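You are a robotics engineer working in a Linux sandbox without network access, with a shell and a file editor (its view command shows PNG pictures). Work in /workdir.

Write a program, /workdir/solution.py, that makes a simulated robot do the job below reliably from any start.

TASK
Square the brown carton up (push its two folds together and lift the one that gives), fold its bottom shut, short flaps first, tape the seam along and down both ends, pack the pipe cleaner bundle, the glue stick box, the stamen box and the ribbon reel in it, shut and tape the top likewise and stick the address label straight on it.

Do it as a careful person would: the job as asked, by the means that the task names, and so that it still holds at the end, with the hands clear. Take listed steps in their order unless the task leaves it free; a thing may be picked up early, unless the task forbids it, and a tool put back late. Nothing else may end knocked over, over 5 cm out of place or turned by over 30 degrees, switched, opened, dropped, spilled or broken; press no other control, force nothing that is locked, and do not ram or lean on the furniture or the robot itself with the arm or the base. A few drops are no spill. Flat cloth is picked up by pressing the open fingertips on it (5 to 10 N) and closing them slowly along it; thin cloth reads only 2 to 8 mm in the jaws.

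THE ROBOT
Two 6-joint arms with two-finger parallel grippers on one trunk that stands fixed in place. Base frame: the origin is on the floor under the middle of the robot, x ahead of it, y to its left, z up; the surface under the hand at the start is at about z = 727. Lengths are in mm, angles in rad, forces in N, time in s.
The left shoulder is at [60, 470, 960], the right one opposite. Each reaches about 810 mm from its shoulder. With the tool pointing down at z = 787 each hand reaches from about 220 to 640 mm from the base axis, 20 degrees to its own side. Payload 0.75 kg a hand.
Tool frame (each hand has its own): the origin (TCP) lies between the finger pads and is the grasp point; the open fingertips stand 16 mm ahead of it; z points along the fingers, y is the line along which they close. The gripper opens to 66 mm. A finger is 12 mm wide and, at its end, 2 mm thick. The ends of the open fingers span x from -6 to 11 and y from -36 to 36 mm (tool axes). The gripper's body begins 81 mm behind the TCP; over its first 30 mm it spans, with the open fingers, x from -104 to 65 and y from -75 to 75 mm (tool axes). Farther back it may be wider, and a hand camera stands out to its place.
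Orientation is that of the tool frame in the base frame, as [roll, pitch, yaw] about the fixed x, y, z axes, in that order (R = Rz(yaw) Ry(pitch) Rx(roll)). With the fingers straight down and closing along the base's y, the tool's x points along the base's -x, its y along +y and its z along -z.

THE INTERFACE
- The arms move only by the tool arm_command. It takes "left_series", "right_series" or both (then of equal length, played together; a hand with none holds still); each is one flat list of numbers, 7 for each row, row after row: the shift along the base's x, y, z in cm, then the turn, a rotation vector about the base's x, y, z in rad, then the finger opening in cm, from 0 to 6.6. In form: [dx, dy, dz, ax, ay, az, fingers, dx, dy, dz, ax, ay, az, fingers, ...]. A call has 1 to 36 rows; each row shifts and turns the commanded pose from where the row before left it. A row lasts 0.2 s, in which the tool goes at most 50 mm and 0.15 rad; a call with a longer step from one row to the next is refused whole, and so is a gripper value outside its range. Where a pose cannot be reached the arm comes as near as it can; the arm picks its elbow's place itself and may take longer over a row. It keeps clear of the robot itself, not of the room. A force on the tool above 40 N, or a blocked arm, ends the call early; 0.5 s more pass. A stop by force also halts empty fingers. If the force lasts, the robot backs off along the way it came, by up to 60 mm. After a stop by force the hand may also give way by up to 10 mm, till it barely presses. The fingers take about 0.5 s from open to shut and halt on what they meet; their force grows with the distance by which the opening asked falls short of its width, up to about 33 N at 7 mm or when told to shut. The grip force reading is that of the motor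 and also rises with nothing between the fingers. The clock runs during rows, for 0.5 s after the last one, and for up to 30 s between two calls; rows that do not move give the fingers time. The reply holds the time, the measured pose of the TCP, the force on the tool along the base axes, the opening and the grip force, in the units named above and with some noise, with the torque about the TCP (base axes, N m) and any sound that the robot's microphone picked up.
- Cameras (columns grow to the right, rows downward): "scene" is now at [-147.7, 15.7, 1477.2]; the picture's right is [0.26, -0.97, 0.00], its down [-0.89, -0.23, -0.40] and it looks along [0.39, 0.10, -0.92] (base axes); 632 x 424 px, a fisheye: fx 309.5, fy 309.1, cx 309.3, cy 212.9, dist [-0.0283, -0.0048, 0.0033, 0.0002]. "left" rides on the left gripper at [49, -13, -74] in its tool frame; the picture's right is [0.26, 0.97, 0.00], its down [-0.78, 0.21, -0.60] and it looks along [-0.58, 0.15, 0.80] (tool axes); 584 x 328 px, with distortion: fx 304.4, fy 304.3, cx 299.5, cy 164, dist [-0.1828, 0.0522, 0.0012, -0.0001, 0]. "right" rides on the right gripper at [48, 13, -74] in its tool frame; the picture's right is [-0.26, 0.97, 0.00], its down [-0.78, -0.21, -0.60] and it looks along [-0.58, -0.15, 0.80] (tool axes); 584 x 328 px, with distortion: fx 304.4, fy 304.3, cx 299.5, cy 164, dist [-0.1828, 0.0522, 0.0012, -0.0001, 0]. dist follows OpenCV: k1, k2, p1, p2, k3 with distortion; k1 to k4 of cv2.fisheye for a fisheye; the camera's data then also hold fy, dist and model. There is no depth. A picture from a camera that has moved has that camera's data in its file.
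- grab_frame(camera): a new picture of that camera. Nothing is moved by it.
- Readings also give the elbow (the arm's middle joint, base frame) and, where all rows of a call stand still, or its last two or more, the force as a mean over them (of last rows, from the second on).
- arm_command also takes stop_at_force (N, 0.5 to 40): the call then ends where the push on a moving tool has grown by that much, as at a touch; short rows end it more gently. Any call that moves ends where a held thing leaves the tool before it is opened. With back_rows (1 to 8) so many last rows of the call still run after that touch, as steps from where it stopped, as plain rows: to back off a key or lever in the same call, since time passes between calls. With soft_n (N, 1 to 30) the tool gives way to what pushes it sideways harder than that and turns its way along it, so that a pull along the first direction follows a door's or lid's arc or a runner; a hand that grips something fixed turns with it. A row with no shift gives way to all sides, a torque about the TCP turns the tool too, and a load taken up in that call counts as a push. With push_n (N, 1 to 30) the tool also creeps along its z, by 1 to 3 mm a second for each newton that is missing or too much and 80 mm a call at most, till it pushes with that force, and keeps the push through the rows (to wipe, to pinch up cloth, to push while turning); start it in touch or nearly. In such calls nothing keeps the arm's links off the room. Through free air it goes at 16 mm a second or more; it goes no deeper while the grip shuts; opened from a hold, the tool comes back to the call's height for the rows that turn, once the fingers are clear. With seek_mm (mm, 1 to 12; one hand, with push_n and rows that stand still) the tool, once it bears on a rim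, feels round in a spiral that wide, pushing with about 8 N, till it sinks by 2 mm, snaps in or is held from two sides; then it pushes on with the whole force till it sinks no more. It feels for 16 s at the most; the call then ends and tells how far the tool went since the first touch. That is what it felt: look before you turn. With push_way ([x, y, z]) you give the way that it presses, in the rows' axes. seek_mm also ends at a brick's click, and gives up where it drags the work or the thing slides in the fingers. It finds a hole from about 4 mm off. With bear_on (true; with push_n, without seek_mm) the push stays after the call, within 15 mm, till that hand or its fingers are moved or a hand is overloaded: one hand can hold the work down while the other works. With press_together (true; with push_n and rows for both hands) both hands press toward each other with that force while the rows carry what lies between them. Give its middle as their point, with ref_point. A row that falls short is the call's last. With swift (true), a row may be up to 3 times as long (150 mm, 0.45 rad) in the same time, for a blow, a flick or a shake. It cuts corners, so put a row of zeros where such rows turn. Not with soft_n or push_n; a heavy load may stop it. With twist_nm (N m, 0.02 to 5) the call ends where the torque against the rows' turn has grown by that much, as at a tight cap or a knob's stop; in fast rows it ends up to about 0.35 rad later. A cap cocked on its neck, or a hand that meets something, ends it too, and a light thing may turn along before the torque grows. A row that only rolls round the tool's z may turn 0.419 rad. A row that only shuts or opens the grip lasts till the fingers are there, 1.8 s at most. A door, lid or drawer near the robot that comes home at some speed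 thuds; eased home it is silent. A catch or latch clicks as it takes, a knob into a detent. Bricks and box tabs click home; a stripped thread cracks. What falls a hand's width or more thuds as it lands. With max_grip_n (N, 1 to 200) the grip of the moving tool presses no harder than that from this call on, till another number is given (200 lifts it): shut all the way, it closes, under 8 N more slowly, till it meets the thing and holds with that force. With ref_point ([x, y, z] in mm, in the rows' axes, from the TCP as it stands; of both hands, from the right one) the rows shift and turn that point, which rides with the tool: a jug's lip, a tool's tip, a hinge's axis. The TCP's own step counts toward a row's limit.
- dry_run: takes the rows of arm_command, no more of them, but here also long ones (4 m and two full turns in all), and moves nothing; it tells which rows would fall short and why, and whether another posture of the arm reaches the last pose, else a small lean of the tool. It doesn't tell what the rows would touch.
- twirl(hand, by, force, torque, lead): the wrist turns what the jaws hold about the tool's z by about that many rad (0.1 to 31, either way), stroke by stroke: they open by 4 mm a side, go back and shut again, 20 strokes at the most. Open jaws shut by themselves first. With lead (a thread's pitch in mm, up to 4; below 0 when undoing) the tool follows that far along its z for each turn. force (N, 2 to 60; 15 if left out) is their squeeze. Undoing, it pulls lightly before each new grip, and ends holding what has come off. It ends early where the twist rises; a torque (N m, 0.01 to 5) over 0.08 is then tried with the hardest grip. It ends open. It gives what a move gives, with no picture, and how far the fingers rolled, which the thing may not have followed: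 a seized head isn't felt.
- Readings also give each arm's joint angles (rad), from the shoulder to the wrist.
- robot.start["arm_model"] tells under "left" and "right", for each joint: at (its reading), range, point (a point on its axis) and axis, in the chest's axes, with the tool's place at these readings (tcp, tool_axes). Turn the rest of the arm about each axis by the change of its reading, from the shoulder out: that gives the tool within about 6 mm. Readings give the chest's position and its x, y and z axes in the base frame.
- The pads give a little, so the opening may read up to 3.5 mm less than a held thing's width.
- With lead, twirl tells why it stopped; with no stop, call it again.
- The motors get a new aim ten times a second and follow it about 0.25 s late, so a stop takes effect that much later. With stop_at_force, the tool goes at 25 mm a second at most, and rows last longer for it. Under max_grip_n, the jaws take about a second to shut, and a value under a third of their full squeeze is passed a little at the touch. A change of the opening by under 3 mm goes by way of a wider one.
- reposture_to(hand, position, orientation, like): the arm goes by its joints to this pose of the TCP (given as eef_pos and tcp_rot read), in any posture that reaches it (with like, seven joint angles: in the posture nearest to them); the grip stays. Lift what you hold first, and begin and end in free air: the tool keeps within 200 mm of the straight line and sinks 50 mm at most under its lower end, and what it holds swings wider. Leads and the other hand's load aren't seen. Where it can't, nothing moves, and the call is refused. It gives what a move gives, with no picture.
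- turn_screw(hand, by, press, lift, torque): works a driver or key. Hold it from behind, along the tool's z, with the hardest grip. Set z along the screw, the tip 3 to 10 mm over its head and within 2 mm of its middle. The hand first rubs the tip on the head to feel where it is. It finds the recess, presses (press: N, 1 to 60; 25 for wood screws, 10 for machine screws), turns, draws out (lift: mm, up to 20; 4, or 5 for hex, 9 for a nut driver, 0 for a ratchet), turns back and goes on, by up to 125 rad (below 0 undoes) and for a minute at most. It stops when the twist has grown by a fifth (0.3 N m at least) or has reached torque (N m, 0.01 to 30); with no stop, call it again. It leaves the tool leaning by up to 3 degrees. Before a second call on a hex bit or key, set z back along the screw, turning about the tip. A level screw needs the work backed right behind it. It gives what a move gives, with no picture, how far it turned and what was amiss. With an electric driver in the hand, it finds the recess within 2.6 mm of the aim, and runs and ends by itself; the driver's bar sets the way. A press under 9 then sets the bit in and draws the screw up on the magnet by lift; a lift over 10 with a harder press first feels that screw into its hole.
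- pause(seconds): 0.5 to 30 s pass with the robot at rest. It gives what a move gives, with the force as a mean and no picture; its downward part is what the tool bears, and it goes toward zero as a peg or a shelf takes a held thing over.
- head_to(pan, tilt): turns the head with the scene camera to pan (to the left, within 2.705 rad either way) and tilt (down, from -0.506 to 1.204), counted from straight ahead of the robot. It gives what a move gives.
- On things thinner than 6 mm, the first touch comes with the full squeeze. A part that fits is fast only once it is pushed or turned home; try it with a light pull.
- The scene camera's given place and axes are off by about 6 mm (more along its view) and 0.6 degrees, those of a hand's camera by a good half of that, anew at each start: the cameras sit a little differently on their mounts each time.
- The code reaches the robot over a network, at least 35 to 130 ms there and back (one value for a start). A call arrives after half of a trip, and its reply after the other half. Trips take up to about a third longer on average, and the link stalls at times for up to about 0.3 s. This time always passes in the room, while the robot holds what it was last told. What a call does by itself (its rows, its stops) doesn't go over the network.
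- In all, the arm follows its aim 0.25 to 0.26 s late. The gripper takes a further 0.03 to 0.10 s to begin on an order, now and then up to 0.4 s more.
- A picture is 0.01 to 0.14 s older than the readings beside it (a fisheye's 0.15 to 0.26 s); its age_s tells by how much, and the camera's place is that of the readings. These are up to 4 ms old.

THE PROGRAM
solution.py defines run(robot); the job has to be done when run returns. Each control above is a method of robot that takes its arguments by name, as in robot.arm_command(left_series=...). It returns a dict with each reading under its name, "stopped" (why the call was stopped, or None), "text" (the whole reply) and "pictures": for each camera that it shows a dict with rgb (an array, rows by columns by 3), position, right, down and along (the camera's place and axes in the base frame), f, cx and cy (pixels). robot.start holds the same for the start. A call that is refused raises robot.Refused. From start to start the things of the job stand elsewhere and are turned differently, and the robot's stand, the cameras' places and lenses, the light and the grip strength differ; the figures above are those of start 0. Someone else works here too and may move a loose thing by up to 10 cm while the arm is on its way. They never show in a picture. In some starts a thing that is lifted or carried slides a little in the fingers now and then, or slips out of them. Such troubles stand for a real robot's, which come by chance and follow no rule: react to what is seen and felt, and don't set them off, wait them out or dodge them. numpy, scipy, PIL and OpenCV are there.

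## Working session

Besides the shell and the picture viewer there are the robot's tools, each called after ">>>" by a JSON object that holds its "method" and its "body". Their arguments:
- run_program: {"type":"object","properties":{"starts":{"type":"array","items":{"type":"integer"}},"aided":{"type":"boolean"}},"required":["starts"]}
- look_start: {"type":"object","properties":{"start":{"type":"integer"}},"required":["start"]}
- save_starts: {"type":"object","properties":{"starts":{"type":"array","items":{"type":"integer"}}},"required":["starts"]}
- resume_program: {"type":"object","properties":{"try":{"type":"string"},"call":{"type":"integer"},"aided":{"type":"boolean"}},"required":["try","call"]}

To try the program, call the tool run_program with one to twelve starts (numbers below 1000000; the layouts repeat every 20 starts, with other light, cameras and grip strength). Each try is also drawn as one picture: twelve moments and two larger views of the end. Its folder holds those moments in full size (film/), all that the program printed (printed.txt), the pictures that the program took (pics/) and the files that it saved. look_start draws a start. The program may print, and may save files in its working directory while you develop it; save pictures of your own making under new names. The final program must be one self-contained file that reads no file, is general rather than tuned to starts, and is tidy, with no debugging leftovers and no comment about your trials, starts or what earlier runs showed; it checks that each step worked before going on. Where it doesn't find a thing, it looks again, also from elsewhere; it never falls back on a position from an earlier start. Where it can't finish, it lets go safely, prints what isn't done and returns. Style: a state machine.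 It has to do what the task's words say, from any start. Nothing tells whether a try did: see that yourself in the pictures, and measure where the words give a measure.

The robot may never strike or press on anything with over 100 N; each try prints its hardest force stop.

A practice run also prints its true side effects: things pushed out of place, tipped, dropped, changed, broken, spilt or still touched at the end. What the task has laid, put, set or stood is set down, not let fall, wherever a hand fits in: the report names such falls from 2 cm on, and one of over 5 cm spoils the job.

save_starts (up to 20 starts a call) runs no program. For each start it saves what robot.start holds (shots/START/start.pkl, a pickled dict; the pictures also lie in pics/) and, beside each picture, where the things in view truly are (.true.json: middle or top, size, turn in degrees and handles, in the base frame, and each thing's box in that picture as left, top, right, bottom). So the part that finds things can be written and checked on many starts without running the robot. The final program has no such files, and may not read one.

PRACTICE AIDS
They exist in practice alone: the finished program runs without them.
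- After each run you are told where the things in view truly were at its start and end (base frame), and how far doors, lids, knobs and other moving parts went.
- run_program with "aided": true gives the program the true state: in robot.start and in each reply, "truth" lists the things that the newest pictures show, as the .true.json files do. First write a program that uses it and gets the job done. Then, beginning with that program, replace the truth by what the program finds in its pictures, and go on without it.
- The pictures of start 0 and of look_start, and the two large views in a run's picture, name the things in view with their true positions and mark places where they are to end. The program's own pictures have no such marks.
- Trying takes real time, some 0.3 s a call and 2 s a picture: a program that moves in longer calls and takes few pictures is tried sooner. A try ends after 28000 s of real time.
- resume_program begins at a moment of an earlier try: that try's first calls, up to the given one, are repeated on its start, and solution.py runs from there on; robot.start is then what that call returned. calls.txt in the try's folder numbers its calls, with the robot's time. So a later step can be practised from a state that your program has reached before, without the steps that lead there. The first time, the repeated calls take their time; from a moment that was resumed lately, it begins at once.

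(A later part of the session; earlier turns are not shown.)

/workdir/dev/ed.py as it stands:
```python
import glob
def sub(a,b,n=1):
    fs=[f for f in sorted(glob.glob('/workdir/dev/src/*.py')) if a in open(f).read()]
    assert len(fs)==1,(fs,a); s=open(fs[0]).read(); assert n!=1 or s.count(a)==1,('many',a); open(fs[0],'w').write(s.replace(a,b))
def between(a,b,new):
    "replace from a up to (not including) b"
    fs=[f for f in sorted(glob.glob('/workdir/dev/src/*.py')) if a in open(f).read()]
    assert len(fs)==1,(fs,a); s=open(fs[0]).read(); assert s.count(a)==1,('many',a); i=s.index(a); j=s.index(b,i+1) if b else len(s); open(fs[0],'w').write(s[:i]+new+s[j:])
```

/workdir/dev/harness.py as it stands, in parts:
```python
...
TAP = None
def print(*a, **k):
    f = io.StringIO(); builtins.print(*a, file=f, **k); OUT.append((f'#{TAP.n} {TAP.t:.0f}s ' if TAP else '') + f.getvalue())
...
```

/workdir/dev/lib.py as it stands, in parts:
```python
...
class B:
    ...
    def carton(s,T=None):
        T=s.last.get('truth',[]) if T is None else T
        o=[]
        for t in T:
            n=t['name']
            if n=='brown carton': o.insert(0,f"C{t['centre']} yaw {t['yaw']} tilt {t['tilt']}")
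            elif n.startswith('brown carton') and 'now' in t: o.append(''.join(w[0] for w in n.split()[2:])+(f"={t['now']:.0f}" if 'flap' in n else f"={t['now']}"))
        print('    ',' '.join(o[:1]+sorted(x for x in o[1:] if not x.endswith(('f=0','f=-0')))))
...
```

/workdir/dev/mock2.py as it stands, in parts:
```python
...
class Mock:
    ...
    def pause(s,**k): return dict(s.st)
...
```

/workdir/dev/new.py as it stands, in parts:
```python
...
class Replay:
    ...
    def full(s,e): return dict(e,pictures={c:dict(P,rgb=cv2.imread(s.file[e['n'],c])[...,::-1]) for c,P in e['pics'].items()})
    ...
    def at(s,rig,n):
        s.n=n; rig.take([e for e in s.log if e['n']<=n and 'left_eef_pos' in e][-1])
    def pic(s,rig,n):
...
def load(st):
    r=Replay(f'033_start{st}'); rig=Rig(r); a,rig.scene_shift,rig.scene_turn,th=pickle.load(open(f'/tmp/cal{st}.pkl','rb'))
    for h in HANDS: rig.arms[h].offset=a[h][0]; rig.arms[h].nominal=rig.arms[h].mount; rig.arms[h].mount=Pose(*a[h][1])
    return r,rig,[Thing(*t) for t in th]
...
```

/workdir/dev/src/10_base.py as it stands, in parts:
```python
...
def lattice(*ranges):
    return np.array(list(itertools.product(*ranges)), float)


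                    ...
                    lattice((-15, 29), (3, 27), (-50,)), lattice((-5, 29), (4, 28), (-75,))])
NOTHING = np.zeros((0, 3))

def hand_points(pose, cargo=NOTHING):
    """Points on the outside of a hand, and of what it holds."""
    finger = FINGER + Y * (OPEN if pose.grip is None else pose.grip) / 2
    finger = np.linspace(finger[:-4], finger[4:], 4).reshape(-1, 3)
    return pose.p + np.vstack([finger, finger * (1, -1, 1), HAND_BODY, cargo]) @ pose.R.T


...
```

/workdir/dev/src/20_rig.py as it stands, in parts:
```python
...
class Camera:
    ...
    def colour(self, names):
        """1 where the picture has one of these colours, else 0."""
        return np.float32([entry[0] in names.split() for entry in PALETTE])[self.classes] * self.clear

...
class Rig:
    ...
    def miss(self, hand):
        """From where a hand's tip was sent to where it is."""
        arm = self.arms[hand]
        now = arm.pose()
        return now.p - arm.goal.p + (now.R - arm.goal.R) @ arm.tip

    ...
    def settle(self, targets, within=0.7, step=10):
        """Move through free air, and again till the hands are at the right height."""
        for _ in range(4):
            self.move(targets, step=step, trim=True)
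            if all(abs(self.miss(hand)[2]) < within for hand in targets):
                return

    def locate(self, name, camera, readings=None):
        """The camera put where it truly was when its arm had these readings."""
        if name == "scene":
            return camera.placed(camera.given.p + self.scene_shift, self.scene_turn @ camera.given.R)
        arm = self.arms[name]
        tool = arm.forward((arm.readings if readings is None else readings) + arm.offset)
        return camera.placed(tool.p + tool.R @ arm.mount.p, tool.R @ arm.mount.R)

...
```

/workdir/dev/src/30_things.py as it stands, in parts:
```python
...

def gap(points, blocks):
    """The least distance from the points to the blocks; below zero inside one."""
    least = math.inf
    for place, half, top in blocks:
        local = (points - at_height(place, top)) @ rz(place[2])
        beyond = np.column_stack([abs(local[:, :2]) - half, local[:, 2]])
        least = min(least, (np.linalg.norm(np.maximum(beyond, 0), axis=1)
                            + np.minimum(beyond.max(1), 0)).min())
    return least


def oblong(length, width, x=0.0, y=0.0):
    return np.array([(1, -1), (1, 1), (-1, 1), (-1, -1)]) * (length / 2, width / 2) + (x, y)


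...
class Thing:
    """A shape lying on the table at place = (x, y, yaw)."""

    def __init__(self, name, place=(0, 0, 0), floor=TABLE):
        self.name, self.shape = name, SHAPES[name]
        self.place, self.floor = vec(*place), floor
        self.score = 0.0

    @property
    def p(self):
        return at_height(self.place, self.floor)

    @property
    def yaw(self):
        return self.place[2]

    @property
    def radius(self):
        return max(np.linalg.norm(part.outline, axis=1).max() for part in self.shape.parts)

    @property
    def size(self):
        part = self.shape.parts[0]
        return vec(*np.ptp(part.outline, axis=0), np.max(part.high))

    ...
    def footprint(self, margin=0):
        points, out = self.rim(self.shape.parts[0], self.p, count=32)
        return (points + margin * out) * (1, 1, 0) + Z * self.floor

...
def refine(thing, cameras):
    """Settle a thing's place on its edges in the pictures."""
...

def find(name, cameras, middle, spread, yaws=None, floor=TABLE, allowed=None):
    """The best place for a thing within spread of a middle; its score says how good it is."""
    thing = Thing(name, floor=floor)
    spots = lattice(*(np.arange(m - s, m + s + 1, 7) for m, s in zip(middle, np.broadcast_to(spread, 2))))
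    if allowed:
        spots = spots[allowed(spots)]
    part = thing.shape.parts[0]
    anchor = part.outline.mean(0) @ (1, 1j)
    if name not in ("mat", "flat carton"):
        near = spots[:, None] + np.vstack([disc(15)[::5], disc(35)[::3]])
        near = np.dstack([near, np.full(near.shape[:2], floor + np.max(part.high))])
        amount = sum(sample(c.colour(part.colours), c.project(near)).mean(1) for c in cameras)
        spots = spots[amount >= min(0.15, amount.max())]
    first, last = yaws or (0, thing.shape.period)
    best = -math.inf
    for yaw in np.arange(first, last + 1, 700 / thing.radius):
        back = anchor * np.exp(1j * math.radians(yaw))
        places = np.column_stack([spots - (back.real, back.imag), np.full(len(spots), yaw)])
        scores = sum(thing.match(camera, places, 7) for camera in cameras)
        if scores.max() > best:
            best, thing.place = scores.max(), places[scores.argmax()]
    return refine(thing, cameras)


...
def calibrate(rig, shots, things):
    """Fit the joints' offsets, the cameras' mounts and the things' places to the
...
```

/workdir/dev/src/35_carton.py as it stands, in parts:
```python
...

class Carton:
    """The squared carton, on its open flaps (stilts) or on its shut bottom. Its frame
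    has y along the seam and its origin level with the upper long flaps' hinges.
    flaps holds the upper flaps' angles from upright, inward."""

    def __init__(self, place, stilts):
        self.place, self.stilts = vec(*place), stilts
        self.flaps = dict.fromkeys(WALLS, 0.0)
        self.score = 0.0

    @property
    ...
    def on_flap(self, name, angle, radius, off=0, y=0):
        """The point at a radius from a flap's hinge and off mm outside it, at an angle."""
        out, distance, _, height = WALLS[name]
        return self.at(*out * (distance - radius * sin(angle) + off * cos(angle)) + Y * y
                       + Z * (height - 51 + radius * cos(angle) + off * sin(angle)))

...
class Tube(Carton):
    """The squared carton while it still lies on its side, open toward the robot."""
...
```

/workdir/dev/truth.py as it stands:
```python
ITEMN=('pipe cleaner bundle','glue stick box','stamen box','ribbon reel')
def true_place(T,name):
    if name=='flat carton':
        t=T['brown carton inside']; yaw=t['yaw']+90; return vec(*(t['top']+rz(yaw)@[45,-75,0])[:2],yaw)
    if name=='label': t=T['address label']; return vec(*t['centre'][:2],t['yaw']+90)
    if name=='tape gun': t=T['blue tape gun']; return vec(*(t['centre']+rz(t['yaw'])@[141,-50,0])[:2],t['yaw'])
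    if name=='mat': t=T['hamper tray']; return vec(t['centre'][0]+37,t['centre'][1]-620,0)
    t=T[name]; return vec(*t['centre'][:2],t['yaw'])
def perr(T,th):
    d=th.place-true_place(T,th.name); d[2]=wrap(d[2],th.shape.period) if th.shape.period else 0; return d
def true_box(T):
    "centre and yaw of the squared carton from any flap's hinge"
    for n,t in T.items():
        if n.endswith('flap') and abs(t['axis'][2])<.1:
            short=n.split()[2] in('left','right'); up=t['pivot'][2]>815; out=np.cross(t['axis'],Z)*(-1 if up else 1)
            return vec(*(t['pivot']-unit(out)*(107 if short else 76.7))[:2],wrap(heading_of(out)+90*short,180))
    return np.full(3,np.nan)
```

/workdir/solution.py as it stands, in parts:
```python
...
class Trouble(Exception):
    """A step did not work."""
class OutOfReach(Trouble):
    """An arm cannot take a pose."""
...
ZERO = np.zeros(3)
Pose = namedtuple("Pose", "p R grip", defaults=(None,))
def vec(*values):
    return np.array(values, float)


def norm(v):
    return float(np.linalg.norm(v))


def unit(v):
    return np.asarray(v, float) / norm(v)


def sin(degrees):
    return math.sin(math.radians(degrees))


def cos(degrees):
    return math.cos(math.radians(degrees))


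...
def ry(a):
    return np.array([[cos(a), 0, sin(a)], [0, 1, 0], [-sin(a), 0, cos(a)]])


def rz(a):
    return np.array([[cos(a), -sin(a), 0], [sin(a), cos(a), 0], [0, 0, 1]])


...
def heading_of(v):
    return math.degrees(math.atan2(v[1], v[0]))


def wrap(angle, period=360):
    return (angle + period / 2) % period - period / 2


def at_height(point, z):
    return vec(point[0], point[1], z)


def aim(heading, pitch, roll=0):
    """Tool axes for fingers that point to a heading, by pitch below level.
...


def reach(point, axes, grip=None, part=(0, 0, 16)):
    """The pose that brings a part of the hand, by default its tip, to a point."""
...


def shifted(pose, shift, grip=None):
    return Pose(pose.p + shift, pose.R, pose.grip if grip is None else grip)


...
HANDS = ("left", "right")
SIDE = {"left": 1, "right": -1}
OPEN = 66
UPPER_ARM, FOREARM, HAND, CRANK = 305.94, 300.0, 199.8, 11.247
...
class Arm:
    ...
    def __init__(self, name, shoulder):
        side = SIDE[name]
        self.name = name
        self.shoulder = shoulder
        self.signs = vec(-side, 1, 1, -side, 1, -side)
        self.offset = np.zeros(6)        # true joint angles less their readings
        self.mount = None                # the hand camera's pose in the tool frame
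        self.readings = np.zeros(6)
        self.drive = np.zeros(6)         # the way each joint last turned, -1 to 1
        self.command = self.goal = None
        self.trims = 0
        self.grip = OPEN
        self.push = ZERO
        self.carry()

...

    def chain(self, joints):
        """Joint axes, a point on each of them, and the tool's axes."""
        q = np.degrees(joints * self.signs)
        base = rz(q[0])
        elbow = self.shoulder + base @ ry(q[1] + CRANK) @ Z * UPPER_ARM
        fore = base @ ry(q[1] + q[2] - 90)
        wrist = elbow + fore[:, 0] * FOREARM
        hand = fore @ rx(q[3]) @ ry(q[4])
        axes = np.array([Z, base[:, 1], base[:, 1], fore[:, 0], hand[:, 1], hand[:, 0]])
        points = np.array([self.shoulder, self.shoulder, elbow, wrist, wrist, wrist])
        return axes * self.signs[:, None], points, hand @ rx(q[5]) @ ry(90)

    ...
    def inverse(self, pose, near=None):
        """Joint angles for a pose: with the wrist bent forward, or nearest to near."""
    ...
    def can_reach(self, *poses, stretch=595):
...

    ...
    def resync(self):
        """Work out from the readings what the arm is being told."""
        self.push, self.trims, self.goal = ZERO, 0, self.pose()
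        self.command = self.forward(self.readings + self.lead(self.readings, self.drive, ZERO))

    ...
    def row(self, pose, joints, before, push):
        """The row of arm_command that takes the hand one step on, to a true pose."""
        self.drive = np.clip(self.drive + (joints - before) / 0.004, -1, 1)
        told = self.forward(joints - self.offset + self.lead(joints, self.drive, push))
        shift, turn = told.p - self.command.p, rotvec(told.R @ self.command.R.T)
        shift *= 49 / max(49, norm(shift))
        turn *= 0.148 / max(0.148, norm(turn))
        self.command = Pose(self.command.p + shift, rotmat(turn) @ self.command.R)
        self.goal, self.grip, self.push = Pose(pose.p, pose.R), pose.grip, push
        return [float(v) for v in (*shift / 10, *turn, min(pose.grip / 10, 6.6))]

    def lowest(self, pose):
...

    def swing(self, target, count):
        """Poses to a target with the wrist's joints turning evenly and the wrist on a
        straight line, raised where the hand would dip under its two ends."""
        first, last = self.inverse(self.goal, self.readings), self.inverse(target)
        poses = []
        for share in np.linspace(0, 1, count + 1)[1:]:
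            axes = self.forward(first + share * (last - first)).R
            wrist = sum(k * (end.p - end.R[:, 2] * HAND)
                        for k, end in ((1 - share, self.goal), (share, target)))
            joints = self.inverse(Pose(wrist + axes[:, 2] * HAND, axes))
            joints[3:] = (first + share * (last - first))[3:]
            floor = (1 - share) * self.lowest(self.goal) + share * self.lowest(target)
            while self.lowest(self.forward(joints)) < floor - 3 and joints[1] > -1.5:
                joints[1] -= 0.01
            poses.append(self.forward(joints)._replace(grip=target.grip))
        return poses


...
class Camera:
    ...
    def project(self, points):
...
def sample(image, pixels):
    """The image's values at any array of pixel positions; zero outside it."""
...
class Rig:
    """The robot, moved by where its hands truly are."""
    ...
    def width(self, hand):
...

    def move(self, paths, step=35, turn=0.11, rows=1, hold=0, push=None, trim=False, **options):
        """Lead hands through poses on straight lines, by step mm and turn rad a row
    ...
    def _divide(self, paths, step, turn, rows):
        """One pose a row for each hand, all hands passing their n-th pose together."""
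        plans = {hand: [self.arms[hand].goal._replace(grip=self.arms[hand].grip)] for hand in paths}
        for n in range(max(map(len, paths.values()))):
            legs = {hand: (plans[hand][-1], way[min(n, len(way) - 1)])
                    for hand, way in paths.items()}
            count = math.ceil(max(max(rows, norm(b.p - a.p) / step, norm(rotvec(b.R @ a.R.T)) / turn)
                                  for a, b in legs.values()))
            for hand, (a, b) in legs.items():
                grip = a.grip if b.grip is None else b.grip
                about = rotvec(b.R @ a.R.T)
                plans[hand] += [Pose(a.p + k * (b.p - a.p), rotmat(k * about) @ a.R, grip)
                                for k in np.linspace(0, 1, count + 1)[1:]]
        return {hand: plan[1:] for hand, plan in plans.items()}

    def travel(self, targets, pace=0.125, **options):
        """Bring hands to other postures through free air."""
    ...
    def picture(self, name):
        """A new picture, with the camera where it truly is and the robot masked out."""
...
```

```bash
cd /workdir/dev; cat > src/40_bench.py <<'E'


# ---------------------------------------------------------------- the bench

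ITEMS = ("pipe cleaner bundle", "glue stick box", "stamen box", "ribbon reel")
HEAD_POSES = ((-0.2, 0.9), (-0.5, 0.85), (0.15, 0.95))
PARKED = {hand: Pose(vec(225, 530 * SIDE[hand], 1050), aim(0, 90), OPEN) for hand in HANDS}
OVERVIEWS = ({"left": (330, 60), "right": (470, -570)}, {"left": (460, 260), "right": (350, -220)})
# Where things are looked for (middle, spread, yaws), and the score that counts as found.
Search = namedtuple("Search", "middle spread yaws needed")
SEARCHES = {"mat": Search((400, -230), (130, 220), (-3, 3), 0.05),
            "flat carton": Search((420, -260), (160, 210), (-56, 56), 0.35),
            "tape gun": Search((480, -560), (200, 200), (-50, 70), 0.48),
            "label": Search((520, 110), (160, 260), (-45, 45), 0.5),
            **dict.fromkeys(ITEMS, Search((420, -100), (240, 520), None, 0.5))}


class Bench:
    """Where things are on the table, and moves that keep clear of them."""

    def __init__(self, rig):
        self.rig = rig
        self.things = {}
        self.carton = None

    def floor_at(self, point):
        mat = self.things.get("mat")
        return MAT if mat and gap(at_height(point, TABLE)[None], mat.blocks()) < 0 else TABLE

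    def blocks(self, *ignored):
        mat = self.things.get("mat")
        found = [Block(ZERO, PLATFORM[-1, :2] + 5, PLATFORM[-1, 2] + 3)]
        if mat:                                    # the leaflet stands behind the mat
            found.append(Block(mat.place + X * 280, (50, 260), 960))
        if self.carton and "carton" not in ignored:
            found += self.carton.blocks()
        return found + [block for name, thing in self.things.items()
                        if name not in (*ignored, "mat") for block in thing.blocks()]

    def fly(self, targets, *ignored):
        """Bring hands to their poses, high enough over everything on the way."""
        blocks, ups, overs = self.blocks(*ignored), {}, {}
        for hand, target in targets.items():
            arm = self.rig.arms[hand]
            for level in np.arange(TABLE + 35, 1020, 25):
                ups[hand], overs[hand] = (arm.raised(pose, level) for pose in (arm.goal, target))
                if all(gap(hand_points(pose, arm.cargo), blocks) > 10
                       for pose in arm.swing(ups[hand], overs[hand], 20)):
                    break
        if any(norm(ups[hand].p - self.rig.arms[hand].goal.p) > 1 for hand in targets):
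            self.rig.move(ups, step=25)
        self.rig.travel(overs)
        if any(norm(overs[hand].p - targets[hand].p) > 1 for hand in targets):
            self.rig.move(targets, step=25, trim=True)

    def park(self, *hands):
        away = {hand: PARKED[hand] for hand in hands or HANDS
                if norm(self.rig.arms[hand].goal.p - PARKED[hand].p) > 30
                and not self.rig.arms[hand].loaded}
        if away:
            self.fly(away)

    def turn_head(self, pan, tilt):
        self.rig.take(self.rig.robot.head_to(pan=pan, tilt=tilt))

    def view_from(self, hand, point, distance):
        """A pose from which a hand's camera looks down on a point."""
        arm = self.rig.arms[hand]
        for pitch, roll in ((55, 155), (45, 155), (70, 90), (80, 0)):
            pose = reach(point, aim(heading_of(point - arm.shoulder), pitch, roll), OPEN,
                         arm.mount.p + distance * arm.mount.R[:, 2])
            if arm.can_reach(pose):
                return pose
        raise OutOfReach(f"the {hand} camera cannot look at {point.round()}")

    def viewpoints(self):
        """Pictures of the table, from one place after another."""
        self.park()
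        yield [self.rig.picture("scene")]
        free = [hand for hand, arm in self.rig.arms.items() if not arm.loaded]
        for points in OVERVIEWS:
            self.fly({hand: self.view_from(hand, vec(*points[hand], TABLE), 400) for hand in free})
            yield [self.rig.picture(hand) for hand in free]
        self.park()
        for pose in HEAD_POSES[1:]:
            self.turn_head(*pose)
            camera = self.rig.picture("scene")
            self.turn_head(*HEAD_POSES[0])
            yield [camera]

    def spot(self, name, cameras, search=None):
        """Find a thing in pictures and note its place. False if it isn't there."""
        search = search or SEARCHES[name]
        rivals = [block for other, thing in self.things.items() if name in ITEMS
                  and other not in (name, "mat", "flat carton") for block in thing.blocks()]
        thing = find(name, cameras, *search[:3], rivals)
        if name in ITEMS and self.floor_at(thing.p) != thing.floor:
            thing.floor = MAT
            refine(thing, cameras)
        if thing.score > search.needed:
            self.things[name] = thing
        return thing.score > search.needed

    def look_for(self, *names):
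        """Find things anew. Gives the first picture taken for it."""
        cameras = []
        for more in self.viewpoints():
            cameras += more
            names = [name for name in names if not self.spot(name, cameras)]
            if not names:
                return cameras[0]
        raise Trouble("cannot find the " + " or the ".join(names))

    def see_carton(self, swing=0):
        """Settle the carton's place, and its flaps within swing, on a new picture."""
        camera = self.rig.picture("scene")
        for spread, turn in ((32, 10), (112, 30)):
            carton = copy.deepcopy(self.carton).fit(camera, spread, turn, swing)
            if carton.score > 0.27:
                self.carton = carton
                return camera
        raise Trouble("the carton does not look as it should")
E
cat > src/45_items.py <<'E'


# ------------------------------------------------------------ loose things

GRIP_DEPTH = 13
Grasp = namedtuple("Grasp", "hand pose")


def grip_pose(item, turn, pitch):
    """Open jaws round the top of an item, across it."""
    return reach(item.p + Z * (item.size[2] - GRIP_DEPTH + 7 * cos(pitch)),
                 aim(item.yaw + turn, pitch), min(OPEN, item.size[1] + 24))


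def hover(pose):
    return shifted(pose, pose.R @ (20, 0, -75))


class Handler:
    """Picks items up and sets them down."""

    def __init__(self, bench):
        self.bench, self.rig = bench, bench.rig

    def grasps(self, item, hands, pitches, extra=()):
        """The ways to grip an item that leave room round the hand, the roomiest first."""
        blocks = self.bench.blocks(item.name) + list(extra)
        found = []
        for rank, (pitch, hand) in enumerate(itertools.product(pitches, hands)):
            arm = self.rig.arms[hand]
            for turn in range(0, 360, item.shape.period or 20):
                pose = grip_pose(item, turn, pitch)
                if arm.can_reach(pose, hover(pose)):
                    room = gap(np.vstack([hand_points(pose), hand_points(hover(pose))]), blocks)
                    if room > 3:
                        found.append((min(room, 15) - rank - abs(arm.inverse(pose)[5]), Grasp(hand, pose)))
        return [grasp for _, grasp in sorted(found, key=lambda entry: -entry[0])]

    def pick(self, name, grasp):
        """Look at an item from close by and grip it. Gives the item and the hand's pose."""
        hand, planned = grasp.hand, self.bench.things[name]
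        self.bench.park(*(other for other in HANDS if other != hand))
        self.bench.fly({hand: hover(grasp.pose)})
        close_by = Search(planned.p[:2], 14, (planned.yaw - 8, planned.yaw + 8), 0.4)
        if not self.bench.spot(name, [self.rig.picture(hand)], close_by):
            raise Trouble(f"the {name} is no longer where it was")
        item = self.bench.things[name]
        if not item.shape.period:
            item.place[2] = planned.yaw
        pose = carried(grasp.pose, planned, item)
        self.rig.move({hand: shifted(pose, -30 * pose.R[:, 2])}, trim=True)
        self.rig.move({hand: pose}, step=10)
        self.rig.move({hand: pose._replace(grip=0)}, hold=6, max_grip_n=18)
        if self.rig.width(hand) < 12:
            raise Trouble(f"the fingers missed the {name}")
        del self.bench.things[name]
        self.rig.arms[hand].carry((item.footprint() - pose.p) @ pose.R, 0.5)
        return item, pose._replace(grip=0)

    def put(self, hand, pose):
        """Lower what a hand holds till it is borne, and let go of it."""
        self.rig.move({hand: shifted(pose, Z * 12)}, step=15)
        self.rig.move({hand: shifted(pose, Z * -1.5)}, step=4)
        self.rig.release(hand, 9)

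    def free_places(self, item, camera, zones):
        """Places for an item on bare table or mat and outside the zones, the nearest first."""
        blocks = self.bench.blocks(item.name) + list(zones)
        bare = camera.colour("brown orange slate")
        mat = self.bench.things["mat"].blocks()
        places = lattice(range(250, 520, 15), range(-130, 330, 15), (0, 90, 45, -45))
        for place in sorted(places, key=lambda place: norm(place[:2] - item.p[:2]) + abs(place[2]) / 3):
            there = Thing(item.name, place, self.bench.floor_at(place))
            if gap(there.footprint(), blocks) > 28:
                around = np.vstack([there.footprint(margin) for margin in (-10, 10, 28)])
                unknown = around[gaps(around, blocks + item.blocks() + mat) > 28]
                if not len(unknown) or sample(bare, camera.project(unknown)).mean() > 0.97:
                    yield there

    def shift(self, name, camera, zones, suits):
        """Move an item to the nearest free place that suits."""
        item = self.bench.things[name]
        grasps = self.grasps(item, HANDS, (90, 70, 55))
        for there in filter(suits, self.free_places(item, camera, zones) if grasps else ()):
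            for grasp, turn in itertools.product(grasps, range(0, 360, item.shape.period or 45)):
                goal = Thing(name, there.place + Z * turn, there.floor)
                end = carried(grasp.pose, item, goal)
                if (abs(wrap(goal.yaw - item.yaw)) <= 90 and self.rig.arms[grasp.hand].can_reach(end)
                        and gap(hand_points(end), self.bench.blocks(name)) > 8):
                    item, pose = self.pick(name, grasp)
                    end = carried(pose, item, goal)
                    self.bench.fly({grasp.hand: shifted(end, Z * 35)})
                    self.put(grasp.hand, end)
                    self.bench.things[name] = goal
                    self.rig.back_off(grasp.hand, 50)
                    return
        raise Trouble(f"there is no way to move the {name}")
E
cat > src/50_fold.py <<'E'


# ---------------------------------------------------- squaring and folding

CREASE = vec(0, -30, 0)                      # the flat carton's crease on the mat, from its middle
FOLD_RADIUS = {"left": 210, "right": 150}    # from that crease to each fold
FOLD_ANGLE = {"left": 0, "right": 2}         # how far each fold is raised as it lies
DRAG_POINT, DRAG_PIVOT = 135, 330


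def chisel(place, hand, angle=None, out=0.0, up=0.0):
    """The pose that sets a shut hand's edge on its fold, raised by an angle about the crease."""
    angle, radius = FOLD_ANGLE[hand] if angle is None else angle, FOLD_RADIUS[hand]
    local = CREASE + (0, SIDE[hand] * (radius * cos(angle) + out), radius * sin(angle) + up)
    axes = rz(place[2]) @ (aim(-75, 52 - angle / 2.5, -90) if hand == "left" else aim(90, 62, 90))
    return reach(at_height(place, MAT + CARD) + rz(place[2]) @ local, axes, 0,
                 (0, 2 * np.sign(axes[2, 1]), 16))


def dragged(place, side, shift):
    """Where the flat carton ends when a point near one of its folds is dragged."""
    along = rz(place[2])[:, 1] * side
    point = at_height(place, 0) + along * DRAG_POINT
    for _ in range(6):
        along = unit(along * DRAG_PIVOT + shift / 6)
    return at_height(point + shift - along * DRAG_POINT, heading_of(along * side) - 90)


def both(pose_of, *steps):
    """For each hand, the poses that a function gives for the steps."""
    return {hand: [pose_of(hand, *np.atleast_1d(step)) for step in steps] for hand in HANDS}


def inward(yaw, force):
    return {hand: -SIDE[hand] * force * rz(yaw)[:, 1] for hand in HANDS}


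RELAXED = inward(0, 0)


class Folder:
    """Two-handed moves on the carton."""

    def __init__(self, bench):
        self.bench, self.rig = bench, bench.rig

    def hindrance(self, place, margin=0):
        """By how many mm in all the flat carton at a place is short of reach or room."""
        hands = [chisel(place, hand, out=12) for hand in HANDS]
        outline = at_height(place, MAT) + np.insert(FLAT_CARTON, 2, 0, axis=1) @ rz(place[2]).T
        blocks = self.bench.blocks("flat carton", *ITEMS)
        stretch = max(map(self.rig.arms["left"].stretch,
                          (chisel(place, "left"), chisel(place, "left", 55))))
        return sum(max(0, margin + lack) for lack in (
            stretch - 582, 192 - outline[:, 0].min(),
            -gap(Thing("flat carton", place).footprint(), blocks),
            *(3 - margin / 2 - gap(hand_points(pose), blocks) for pose in hands)))

    def plan_drag(self, place):
        """The side and the shift of the shortest drag that helps most."""
        def cost(drag):
            end = dragged(place, *drag)
            return 10 * self.hindrance(end, 8) + norm(drag[1]) + abs(end[2] - 10)
        shifts = lattice(range(-140, 141, 20), range(-60, 141, 20), (0,))
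        return min(itertools.product((1, -1), shifts[np.linalg.norm(shifts, axis=1) > 15]), key=cost)

    def drag(self, place, side, shift):
        point = at_height(place, MAT + 2 * CARD) + rz(place[2])[:, 1] * side * DRAG_POINT
        pose = reach(point, aim(heading_of(point - self.rig.arms["right"].shoulder), 80), 0)
        self.bench.fly({"right": shifted(pose, Z * 30)})
        self.rig.move({"right": pose}, step=8, push={"right": -4 * Z})
        self.rig.move({"right": pose}, rows=2, push={"right": 3 * unit(shift) - 4 * Z})
        self.rig.move({"right": shifted(pose, shift * 1.1)}, step=8)
        self.rig.move({"right": shifted(pose, shift * 1.1)}, rows=2, push=RELAXED)
        self.rig.back_off("right", 50)

    def square(self, place, nudge):
        """Push the folds together, lift the right one, and bend the creases past square."""
        rig, yaw = self.rig, place[2]
        self.bench.fly({hand: chisel(place, hand, out=12, up=30) for hand in HANDS}, "flat carton")
        beside = {hand: chisel(place, hand, out=12) for hand in HANDS}
        bias = rig.touch_down(beside, {hand: self.bench.floor_at(pose.p + 16 * pose.R[:, 2])
                                       for hand, pose in beside.items()})

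        def folds(hand, left, right, out=0):
            return chisel(place, hand, left if hand == "left" else right, out, bias[hand] + nudge[hand])

        rig.settle(both(folds, (0, 2, 9)))
        rig.move(both(folds, (0, 2)), step=4)
        rig.move(both(folds, (0, 2)), rows=5, push=inward(yaw, 8))
        rig.move(both(folds, (0, 8)), step=2)
        rig.move(both(folds, (0, 20), (0, 30), (0, 40)), step=10, push=inward(yaw, 2))
        slack = (rig.miss("left") - rig.miss("right")) @ rz(yaw)[:, 1]
        self.note = (bias, slack)
        if slack > 14:
            rig.move(both(folds, (0, 20), (0, 4), (0, 4, 15)), step=10, push=RELAXED)
            raise Trouble("the carton stayed flat")
        rig.move(both(folds, (0, 50), (0, 60), (0, 72), (15, 72), (30, 74), (42, 84), (55, 92)), step=10)
        rig.move(both(folds, (42, 84), (30, 74), (18, 72)), step=10, push=RELAXED)
        rig.move(both(folds, (10, 80), (1, 89)), step=8)
        rig.move({"left": [folds("left", 1, 0, 20), folds("left", 12, 0, 45)],
                  "right": folds("right", 0, 89, 50)}, step=10)
        return Tube(place + rz(yaw) @ (CREASE + Y * 105))

    def stand_by(self):
        """Both hands high beside the carton, where they don't hide it."""
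        middle = self.bench.carton.middle
        self.bench.fly({hand: Pose(vec(350, middle[1] + 250 * SIDE[hand], 1000),
                                   aim(-80 * SIDE[hand], 45), OPEN) for hand in HANDS})

    def carry(self, goal, rolls, lift, force):
        """Clamp the carton by its end walls between the open hands, lift it, roll it
        from the first roll to the second and set it down as the goal."""
        rig, carton = self.rig, self.bench.carton
        first, last = carton.place[2], goal.place[2]

        def clamp(hand, share, up=0, out=-1):
            roll = rolls[0] + share * (rolls[1] - rolls[0])
            frame, pitch = rz(first + share * (last - first)) @ ry(roll), 42 * cos(roll)
            wall = frame[:, 1] * SIDE[hand] * (HALF_LENGTH + 2 + 6 * abs(sin(pitch)) + out)
            return reach(carton.middle + share * (goal.middle - carton.middle) + wall + Z * up,
                         frame @ aim(-90 * SIDE[hand], pitch), OPEN)

        self.bench.fly({hand: clamp(hand, 0, 10, 35) for hand in HANDS})
        rig.move(both(clamp, (0, 0, 15), 0), step=8)
        rig.move(both(clamp, 0), rows=4, push=inward(first, force))
        rig.move(both(clamp, (0, lift)), step=12)
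        rig.move(both(clamp, *((share, lift) for share in np.linspace(0, 1, 13)[1:])), step=15,
                 push=inward(last, force))
        rig.move(both(clamp, (1, min(lift, 12))), step=15)
        rig.move(both(clamp, (1, -1)), step=4)
        self.bench.carton = goal
        rig.move(both(clamp, (1, -1)), rows=4, push=RELAXED)
        rig.move(both(clamp, (1, 0, 12), (1, 15, 45)), step=12)

    def fold_short_flaps(self):
        """Bend both short flaps well into the carton, as they spring back."""
        carton = self.bench.carton

        def finger(hand, angle, radius=50, off=3):
            pitch = np.interp(angle, (0, 90, 135), (15, 50, 64))
            return reach(carton.on_flap(hand, angle, radius, off),
                         carton.R @ aim(-90 * SIDE[hand], pitch, -90 * SIDE[hand]), 0)

        self.bench.fly({hand: finger(hand, 0, 50, 35) for hand in HANDS})
        for angles in ((0, 20, 40), (60, 75, 90, 105, 120, 135, 142)):
            push = {hand: force - 2 * Z * sin(angles[-1])
                    for hand, force in inward(carton.place[2], 2 * cos(angles[-1])).items()}
            self.rig.move(both(finger, *angles), step=8, push=push)
        self.rig.move(both(finger, *range(120, 0, -20), (0, 80, 30)), step=15, push=RELAXED)
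        carton.flaps.update(left=70, right=70)

    def on_long_flap(self, hand, angle, radius=55, off=4, y=0, pitch=42):
        """A shut hand's tip on its long flap: the near one for the left hand."""
        carton, side = self.bench.carton, SIDE[hand]
        return reach(carton.on_flap(LONG_FLAP[hand], angle, radius, off, y * side),
                     carton.R @ aim(10 - 90 * side, pitch, -90 * side), 0)

    def fold_long_flaps(self):
        """Hold the short flaps down and roll each long flap over them by its end."""
        rig, carton = self.rig, self.bench.carton
        first = {hand: np.clip(carton.flaps[LONG_FLAP[hand]], -30, 0) for hand in HANDS}

        def jaws(hand, angle, grip, y=70):
            side = SIDE[hand]
            return reach(carton.on_flap(LONG_FLAP[hand], angle, 60, 0, y * side),
                         carton.R @ ry(side * angle) @ aim(-90 * side, 12, 90 - 90 * side), grip)

        def span(y, z):
            axes = carton.R @ aim(90, 67, -90)
            return reach(carton.at(6, y, z), axes, OPEN, (0, 35 * np.sign(axes[2, 1]), 16))

        def roll(hand, *angles, **options):
            rig.move({hand: [jaws(hand, angle, 0) for angle in angles]}, step=9, **options)

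        def take(hand):
            rig.move({hand: jaws(hand, first[hand], OPEN)}, step=20)
            rig.move({hand: jaws(hand, first[hand], 0)}, hold=4, max_grip_n=200)
            if not 1 < rig.width(hand) < 9:
                raise Trouble(f"the {LONG_FLAP[hand]} flap is not between the fingers")

        self.bench.fly({"left": jaws("left", first["left"], OPEN, 140), "right": span(0, 135)})
        take("left")
        rig.move({"right": span(50, 115)}, trim=True)
        rig.move({"right": [span(50, 32), span(44, -6)]}, step=12, push={"right": -2 * Z})
        roll("left", 0, 20, 40, push={"left": -Z})
        rig.move({"right": [span(44, 45), span(30, 100), span(-60, 140)]}, step=25, push=RELAXED)
        roll("left", 60, 78)
        roll("left", 60, 38, push=RELAXED)
        self.bench.fly({"right": jaws("right", first["right"], OPEN, 145)})
        take("right")
        roll("right", 0, 20, 40, 60, 78, push={"right": -Z})
        roll("right", 60, 38, push=RELAXED)
        rig.move(both(jaws, (38, 20)), hold=2)
        rig.move(both(jaws, (38, 20, 140)))
        carton.flaps.update(near=38, far=38, left=85, right=85)

    def crease_long_flaps(self):
        """Press both long flaps flat."""
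        self.bench.fly({hand: self.on_long_flap(hand, 10, 95, y=40) for hand in HANDS})
        self.rig.move(both(self.on_long_flap, (15, 60)), step=20)
        self.rig.move(both(self.on_long_flap, 30, 45, 60, 75, 90), step=8,
                      push=dict.fromkeys(HANDS, -5 * Z))
        self.rig.move(both(self.on_long_flap, 75, 60, 45, 30, (15, 95)), step=12, push=RELAXED)
        self.bench.carton.flaps.update(near=44, far=44)

    def spread_long_flaps(self):
        """Bend both long flaps outward, to let a hand in between them."""
        def inside(hand, angle, radius=55):
            return self.on_long_flap(hand, angle, radius, -4, 45 * SIDE[hand], 60)

        out = self.bench.carton.R[:, 0]
        self.bench.fly({hand: inside(hand, 12, 105) for hand in HANDS})
        self.rig.move(both(inside, (15, 60)), step=15)
        for angles in ((0, -20, -40), (-60, -80, -100)):
            self.rig.move(both(inside, *angles), step=8, push={
                hand: 4 * (Z * sin(angles[-1]) - SIDE[hand] * out * cos(angles[-1])) for hand in HANDS})
        self.rig.move(both(inside, -80, -60, -40, (-15, 105)), step=12, push=RELAXED)
        self.bench.carton.flaps.update(near=-48, far=-48)
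E
cat > src/80_job.py <<'E'


# ------------------------------------------------------------------ the job

FOLDING_YAW, TAPING_YAW = 10, 44
# Poses (x, y, z, heading, pitch, roll) that show the table to the hands' cameras in many postures.
CALIBRATION_VIEWS = {
    "left": [(280, 100, 880, -105, 35, 0), (400, 100, 880, -60, 75, 90), (280, -20, 1000, -30, 35, 180),
             (280, 100, 940, -60, 90, 0), (460, 40, 940, -105, 15, -135), (460, 100, 940, -90, 15, 135),
             (280, 40, 1000, -105, 55, -135), (340, -20, 880, -30, 35, 0)],
    "right": [(460, -360, 880, 105, 75, -45), (340, -300, 880, 90, 90, 45), (280, -300, 1000, 60, 55, 90),
              (400, -420, 940, 90, 15, 135), (460, -420, 880, 30, 35, 180), (460, -300, 940, 90, 15, -135),
              (340, -420, 1000, 60, 35, 180), (460, -300, 880, 30, 90, 90)]}
MOST_FAILURES, MOST_STEPS = 5, 120


class Job:
    """The state machine. Each state is a method that gives the name of the next one."""

    def __init__(self, robot):
        self.rig = Rig(robot)
        self.bench = Bench(self.rig)
        self.handler, self.folder = Handler(self.bench), Folder(self.bench)
        self.state = "survey"
        self.failures = Counter()
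        self.loose = list(ITEMS)

    def run(self):
        for _ in range(MOST_STEPS):
            state = self.state
            try:
                self.state = getattr(self, state)()
            except (Trouble, self.rig.robot.Refused) as trouble:
                print(f"{state}: {trouble}")
                self.failures[state] += 1
                self.let_go()
            if self.state is None or self.failures[state] >= MOST_FAILURES:
                break

    def let_go(self):
        for hand in HANDS:
            try:
                self.rig.release(hand, 12)
                self.rig.back_off(hand, 50)
            except Trouble as trouble:
                print(trouble)

    def work_place(self, yaw):
        return vec(360, np.clip(self.bench.things["mat"].place[1] + 30, -200, -165), yaw)

    def survey(self):
        """Look at the table from many postures, to learn where the hands truly are."""
        rig, bench = self.rig, self.bench
        bench.turn_head(*HEAD_POSES[0])
        scene = bench.look_for("mat", "flat carton")
        for name in ("label", *ITEMS):
            bench.spot(name, [scene])
        shots = [Shot("scene", scene, None)]
        for views in zip(*CALIBRATION_VIEWS.values()):
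            rig.travel({hand: Pose(vec(*view[:3]), aim(*view[3:]), OPEN)
                        for hand, view in zip(HANDS, views)}, hold=1)
            shots += [Shot(hand, rig.picture(hand), rig.arms[hand].readings) for hand in HANDS]
        if min(calibrate(rig, shots, list(bench.things.values())).values()) < 120:
            raise Trouble("the cameras do not agree on the table")
        bench.look_for("tape gun", "label")
        return "make_room"

    def make_room(self):
        """Move items out of the carton's way, and drag the carton to where both hands reach it."""
        bench, folder = self.bench, self.folder
        camera = bench.look_for("flat carton", *ITEMS)
        place = bench.things["flat carton"].place
        drag = folder.plan_drag(place) if folder.hindrance(place) else None
        end = dragged(place, *drag) if drag else place
        opened = Carton(self.work_place(FOLDING_YAW), False)
        opened.flaps.update(near=-50, far=-50)
        zones = [Block(end + rz(end[2]) @ (-8, 205, 0), (25, 25), 900)]
        zones += [Block(self.work_place(yaw), (HALF_WIDTH + 10, HALF_LENGTH + 10), 900)
                  for yaw in np.linspace(FOLDING_YAW, TAPING_YAW, 3)]
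        if drag:
            zones += [Block(on_way, (128, 182), 900) for on_way in ((place + end) / 2, end)]

        def handy(item):
            return bool(self.handler.grasps(item, HANDS, (90, 70, 55), opened.blocks()))

        for name in ITEMS:
            if gap(bench.things[name].footprint(), zones) < 10 or not handy(bench.things[name]):
                self.handler.shift(name, camera, zones, handy)
                return "make_room"
        if drag:
            folder.drag(place, *drag)
            return "make_room"
        return "square"

    def square(self):
        bench = self.bench
        self.state = "make_room"
        nudge = ((0, 0), (1, -1), (0, 1.5), (1.5, 0), (0, -2))[self.failures["square"]]
        bench.carton = self.folder.square(bench.things["flat carton"].place, dict(zip(HANDS, nudge)))
        self.folder.stand_by()
        try:
            bench.see_carton()
        except Trouble:
            bench.carton = None
            raise
        del bench.things["flat carton"]
        return "stand_up"

    def stand_up(self):
        self.folder.carry(Carton(self.work_place(FOLDING_YAW), True), (-45, 45), 75, 4)
        return "fold_short_flaps"

    def fold_short_flaps(self):
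        self.folder.stand_by()
        self.bench.see_carton()
        self.folder.fold_short_flaps()
        return "fold_long_flaps"

    def fold_long_flaps(self):
        self.folder.stand_by()
        self.bench.see_carton(swing=16)
        self.folder.fold_long_flaps()
        self.folder.crease_long_flaps()
        return "turn_for_taping"

    def turn_for_taping(self):
        self.folder.stand_by()
        self.bench.see_carton(swing=16)
        self.folder.carry(Carton(self.work_place(TAPING_YAW), self.bench.carton.stilts, self.bench.carton.flaps), (0, 0), 8, 5)
        self.folder.stand_by()
        self.bench.see_carton()
        return None


def run(robot):
    Job(robot).run()
E
python3 - <<'E'
from ed import *
between('def gap(points, blocks):','def oblong','''def gaps(points, blocks):
    """Each point's distance from the nearest of the blocks; below zero inside one."""
    least = np.full(len(points), math.inf)
    for place, half, top in blocks:
        local = (points - at_height(place, top)) @ rz(place[2])
        beyond = np.column_stack([abs(local[:, :2]) - half, local[:, 2]])
        least = np.minimum(least, np.linalg.norm(np.maximum(beyond, 0), axis=1)
                           + np.minimum(beyond.max(1), 0))
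    return least


def gap(points, blocks):
    return gaps(points, blocks).min()


''')
sub('yaws=None, floor=TABLE, allowed=None):','yaws=None, taken=()):')
sub('''    thing = Thing(name, floor=floor)
''','''    thing = Thing(name)
''')
sub('''    if allowed:
        spots = spots[allowed(spots)]
''','''    spots = spots[gaps(np.insert(spots, 2, TABLE, axis=1), taken) > 5]
    if not len(spots):
        return thing
''')
sub('floor + np.max(part.high))])','TABLE + np.max(part.high))])')
sub('''    @property
    def radius(self)''','''    @property
    def R(self):
        return rz(self.yaw)

    @property
    def radius(self)''')
sub('''def shifted(pose''','''def carried(pose, start, end):
    """A pose that rides along with a body from one place to another."""
    turn = end.R @ start.R.T
    return Pose(end.p + turn @ (pose.p - start.p), turn @ pose.R, pose.grip)


def shifted(pose''')
sub('''    def chain(self''','''    @property
    def loaded(self):
        return len(self.cargo) > 0

    def chain(self''')
sub('''    def swing(self''','''    def raised(self, pose, level):
        """A pose lifted till the hand is above a level, and drawn in if that is out of reach."""
        pose = shifted(pose, Z * max(0, level - self.lowest(pose)))
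        while self.stretch(pose) > 597:
            pose = shifted(pose, 4 * unit((self.shoulder - pose.p + pose.R[:, 2] * HAND) * (1, 1, 0)))
        return pose

    def swing(self''')
sub('''        self.grip = OPEN
''','')
sub('''        self.command = self.goal = None
''','''        self.command, self.goal = None, Pose(ZERO, np.eye(3), OPEN)
''')
sub('ZERO, 0, self.pose()\n','ZERO, 0, self.pose()._replace(grip=self.goal.grip)\n')
sub('self.goal, self.grip, self.push = Pose(pose.p, pose.R), pose.grip, push','self.goal, self.push = pose, push')
sub('[self.arms[hand].goal._replace(grip=self.arms[hand].grip)]','[self.arms[hand].goal]')
sub('''    def locate(self''','''    def touch_down(self, poses, floors):
        """Feel for the floor under the hands, and give how much higher it is than thought."""
        level = {hand: shifted(pose, Z * (floors[hand] - (pose.p + TIP_EDGES @ pose.R.T)[:, 2].min()))
                 for hand, pose in poses.items()}
        self.move({hand: shifted(pose, 9 * Z) for hand, pose in level.items()}, step=12, trim=True)
        bias = {}
        for depth in (0, 3, 6, 9):
            feeling = {hand: shifted(pose, -depth * Z) for hand, pose in level.items() if hand not in bias}
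            if feeling:
                self.move(feeling, step=2)
            bias.update({hand: self.miss(hand)[2] - depth for hand in feeling if self.miss(hand)[2] > 1.8})
        if len(bias) < len(poses):
            raise Trouble("the table is not where it should be")
        self.move({hand: shifted(pose, (bias[hand] + 6) * Z) for hand, pose in level.items()}, step=5)
        return bias

    def release(self, hand, by):
        """Stop pressing, and open the jaws a little."""
        arm = self.arms[hand]
        arm.carry()
        self.move({hand: arm.goal._replace(grip=min(OPEN, self.width(hand) + by))}, hold=3,
                  push={hand: ZERO})

    def back_off(self, hand, distance):
        goal = self.arms[hand].goal
        self.move({hand: shifted(goal, -distance * goal.R[:, 2])}, step=20, push={hand: ZERO})

    def locate(self''')
sub('NOTHING = np','TIP_EDGES = lattice((-5, 7), (-2, 2), (16,))\nNOTHING = np')
sub('''    def __init__(self, place, stilts):''','''    def __init__(self, place, stilts, flaps=()):''')
sub('dict.fromkeys(WALLS, 0.0)','dict.fromkeys(WALLS, 0.0) | dict(flaps)')
sub('''

class Carton:''','''LONG_FLAP = {"left": "near", "right": "far"}           # the one that each hand works


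class Carton:''')
E
cat > x_job.py <<'E'
def carton_line(T):
    o=[]
    for n,t in T.items():
        if n.startswith('brown carton') and 'now' in t and t['n']>=TAP.n-1 and ('flap' in n and abs(t['now'])>1.5 or 'right wall' in n): o.append(''.join(w[0] for w in n.split()[2:])+f"={t['now']:.0f}")
    return ' '.join(sorted(o))
def fresh(): return {n:t for n,t in TAP.T.items() if t['n']>=TAP.n-1}
def watch(cls,name,after=None,before=None):
    f=getattr(cls,name)
    def g(self,*a,**k):
        if before: before(self,*a,**k)
        r=None
        try: r=f(self,*a,**k); return r
        finally:
            if after:
                try: after(self,r,*a,**k)
                except Exception as e: 
                    if TAP.T: print('watch',name,repr(e))
    setattr(cls,name,g)
def snap(job):
    rig=job.rig; keep=rig.robot,rig.reply; rig.robot=rig.reply=None
    def plain(v):
        if isinstance(v,(Job,Rig,Arm,Bench,Thing,Carton)): return ('obj',type(v).__name__,{k:plain(x) for k,x in v.__dict__.items() if not(k in('rig','bench') and not isinstance(v,Job)) and not hasattr(x,'bench')})
        if isinstance(v,tuple) and hasattr(v,'_fields'): return ('nt',type(v).__name__,[plain(x) for x in v])
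        if type(v) is dict: return {k:plain(x) for k,x in v.items()}
        if type(v) is list: return [plain(x) for x in v]
        return v
    d=plain(job); d[2]['_sub']={k:{a:plain(b) for a,b in x.__dict__.items() if a not in('rig','bench')} for k,x in job.__dict__.items() if hasattr(x,'bench')}
    rig.robot,rig.reply=keep; TAP.marks.append((TAP.n,job.state,pickle.dumps(d)))
def restore(tap,blob):
    def live(v):
        if isinstance(v,tuple) and v[:1]==('obj',): o=object.__new__(globals()[v[1]]); o.__dict__.update({k:live(x) for k,x in v[2].items()}); return o
        if isinstance(v,tuple) and v[:1]==('nt',): return globals()[v[1]](*map(live,v[2]))
        if type(v) is dict: return {k:live(x) for k,x in v.items()}
        if type(v) is list: return [live(x) for x in v]
        return v
    old=live(pickle.loads(blob)); old.rig.robot=tap; old.rig.take(tap.start if 'left_eef_pos' in tap.start else tap.pause(seconds=.5))
    keep=Rig; globals()['Rig']=lambda r:old.rig; job=Job(tap); globals()['Rig']=keep
    job.bench.__dict__.update(old.__dict__.pop('bench').__dict__)
    for t in job.bench.things.values(): t.shape=SHAPES[t.name]
    for k,d in old.__dict__.pop('_sub').items(): getattr(job,k).__dict__.update(d)
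    job.__dict__.update(old.__dict__); return job
class Halt(BaseException): pass
def main(tap):
    states=[n for n,f in Job.__dict__.items() if callable(f) and f.__code__.co_argcount==1 and n not in('run','let_go','report') and n[0]!='_']
    def enter(job,*a):
        snap(job)
        if job.state==globals().get('STOP'): raise Halt
    for n in states: watch(Job,n,lambda job,r,n=n:print('==',n,'->',r,carton_line(TAP.T)),enter)
    def spotted(b,r,name,cams,search=None):
        e=perr(TAP.T,b.things[name]) if r and TAP.T else ZERO
        if not r or search or abs(e).max()>(7 if TAP.n>45 else 25): print('  spot',name,r,len(cams),*([e,round(b.things[name].score,2)] if r else []))
    watch(Bench,'spot',spotted)
    def fitted(c,r,*a,**k):
        T=fresh(); tp=true_box(T)
        if isinstance(c,Tube) and T: t=T['brown carton']; tp=vec(*t['centre'][:2],t['yaw']+90)
        print('  fit',c.place,'err',c.place-tp,round(c.score,2),[int(a) for a in c.flaps.values()])
    watch(Carton,'fit',fitted)
    watch(Folder,'drag',lambda f,r,place,side,shift:print('  drag',place,side,shift[:2],'plan',dragged(place,side,shift),'got',true_place(TAP.T,'flat carton') if TAP.T else ''))
    watch(Rig,'touch_down',lambda rig,r,*a:print('  touch',{h:round(float(v),1) for h,v in (r or {}).items()}))
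    watch(Handler,'pick',lambda h,r,name,g:print('  pick',name,g.hand,g.pose.p,h.rig.width(g.hand)))
    watch(Handler,'put',lambda h,r,hand,pose:print('  put',pose.p))
    if 'extra' in globals(): extra()
    job=restore(tap,zlib.decompress(base64.b64decode(BLOB))) if 'BLOB' in globals() else Job(tap)
    try: job.run()
    except Halt: pass
E
cat > bld <<'E'
#!/usr/bin/env python3
# bld [stop=STATE] [from=RUN:STATE[:k]] [extra files]
import sys,glob,pickle,zlib,base64
D='/workdir/dev/'; s=''.join(open(f).read() for f in sorted(glob.glob(D+'src/*.py')))
if 'final' not in sys.argv:
    s+=''.join(open(D+f).read() for f in ['harness.py','truth.py','x_job.py']+[a for a in sys.argv[1:] if a.endswith('.py')])
for a in sys.argv[1:]:
    if a.startswith('stop='): s+=f'\nSTOP={a[5:]!r}\n'
    if a.startswith('from='):
        run,state,*k=a[5:].split(':'); d=sorted(glob.glob(f'/workdir/runs/{run}'))[0]
        n,_,blob=[m for m in pickle.load(open(d+'/marks.pkl','rb')) if m[1]==state][int(k[0]) if k else 0]
        s+=f'\nN0={n}\nBLOB={base64.b64encode(zlib.compress(blob))!r}\n'; print('resume',d.split('/')[-1],n)
open('/workdir/solution.py','w').write(s)
E
chmod +x bld; ./bld; python3 -c "import ast;ast.parse(open('/workdir/solution.py').read())"; python3 --version; head -30 /workdir/runs/033_start1/calls.txt | cut -c1-100 | head -8
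```

```text
Python 3.13.15
1 1.4 s head_to
2 4.8 s arm_command
3 4.8 s grab_frame
4 11.2 s arm_command
5 11.2 s grab_frame
6 11.3 s grab_frame
7 15.2 s arm_command
8 15.3 s grab_frame
```

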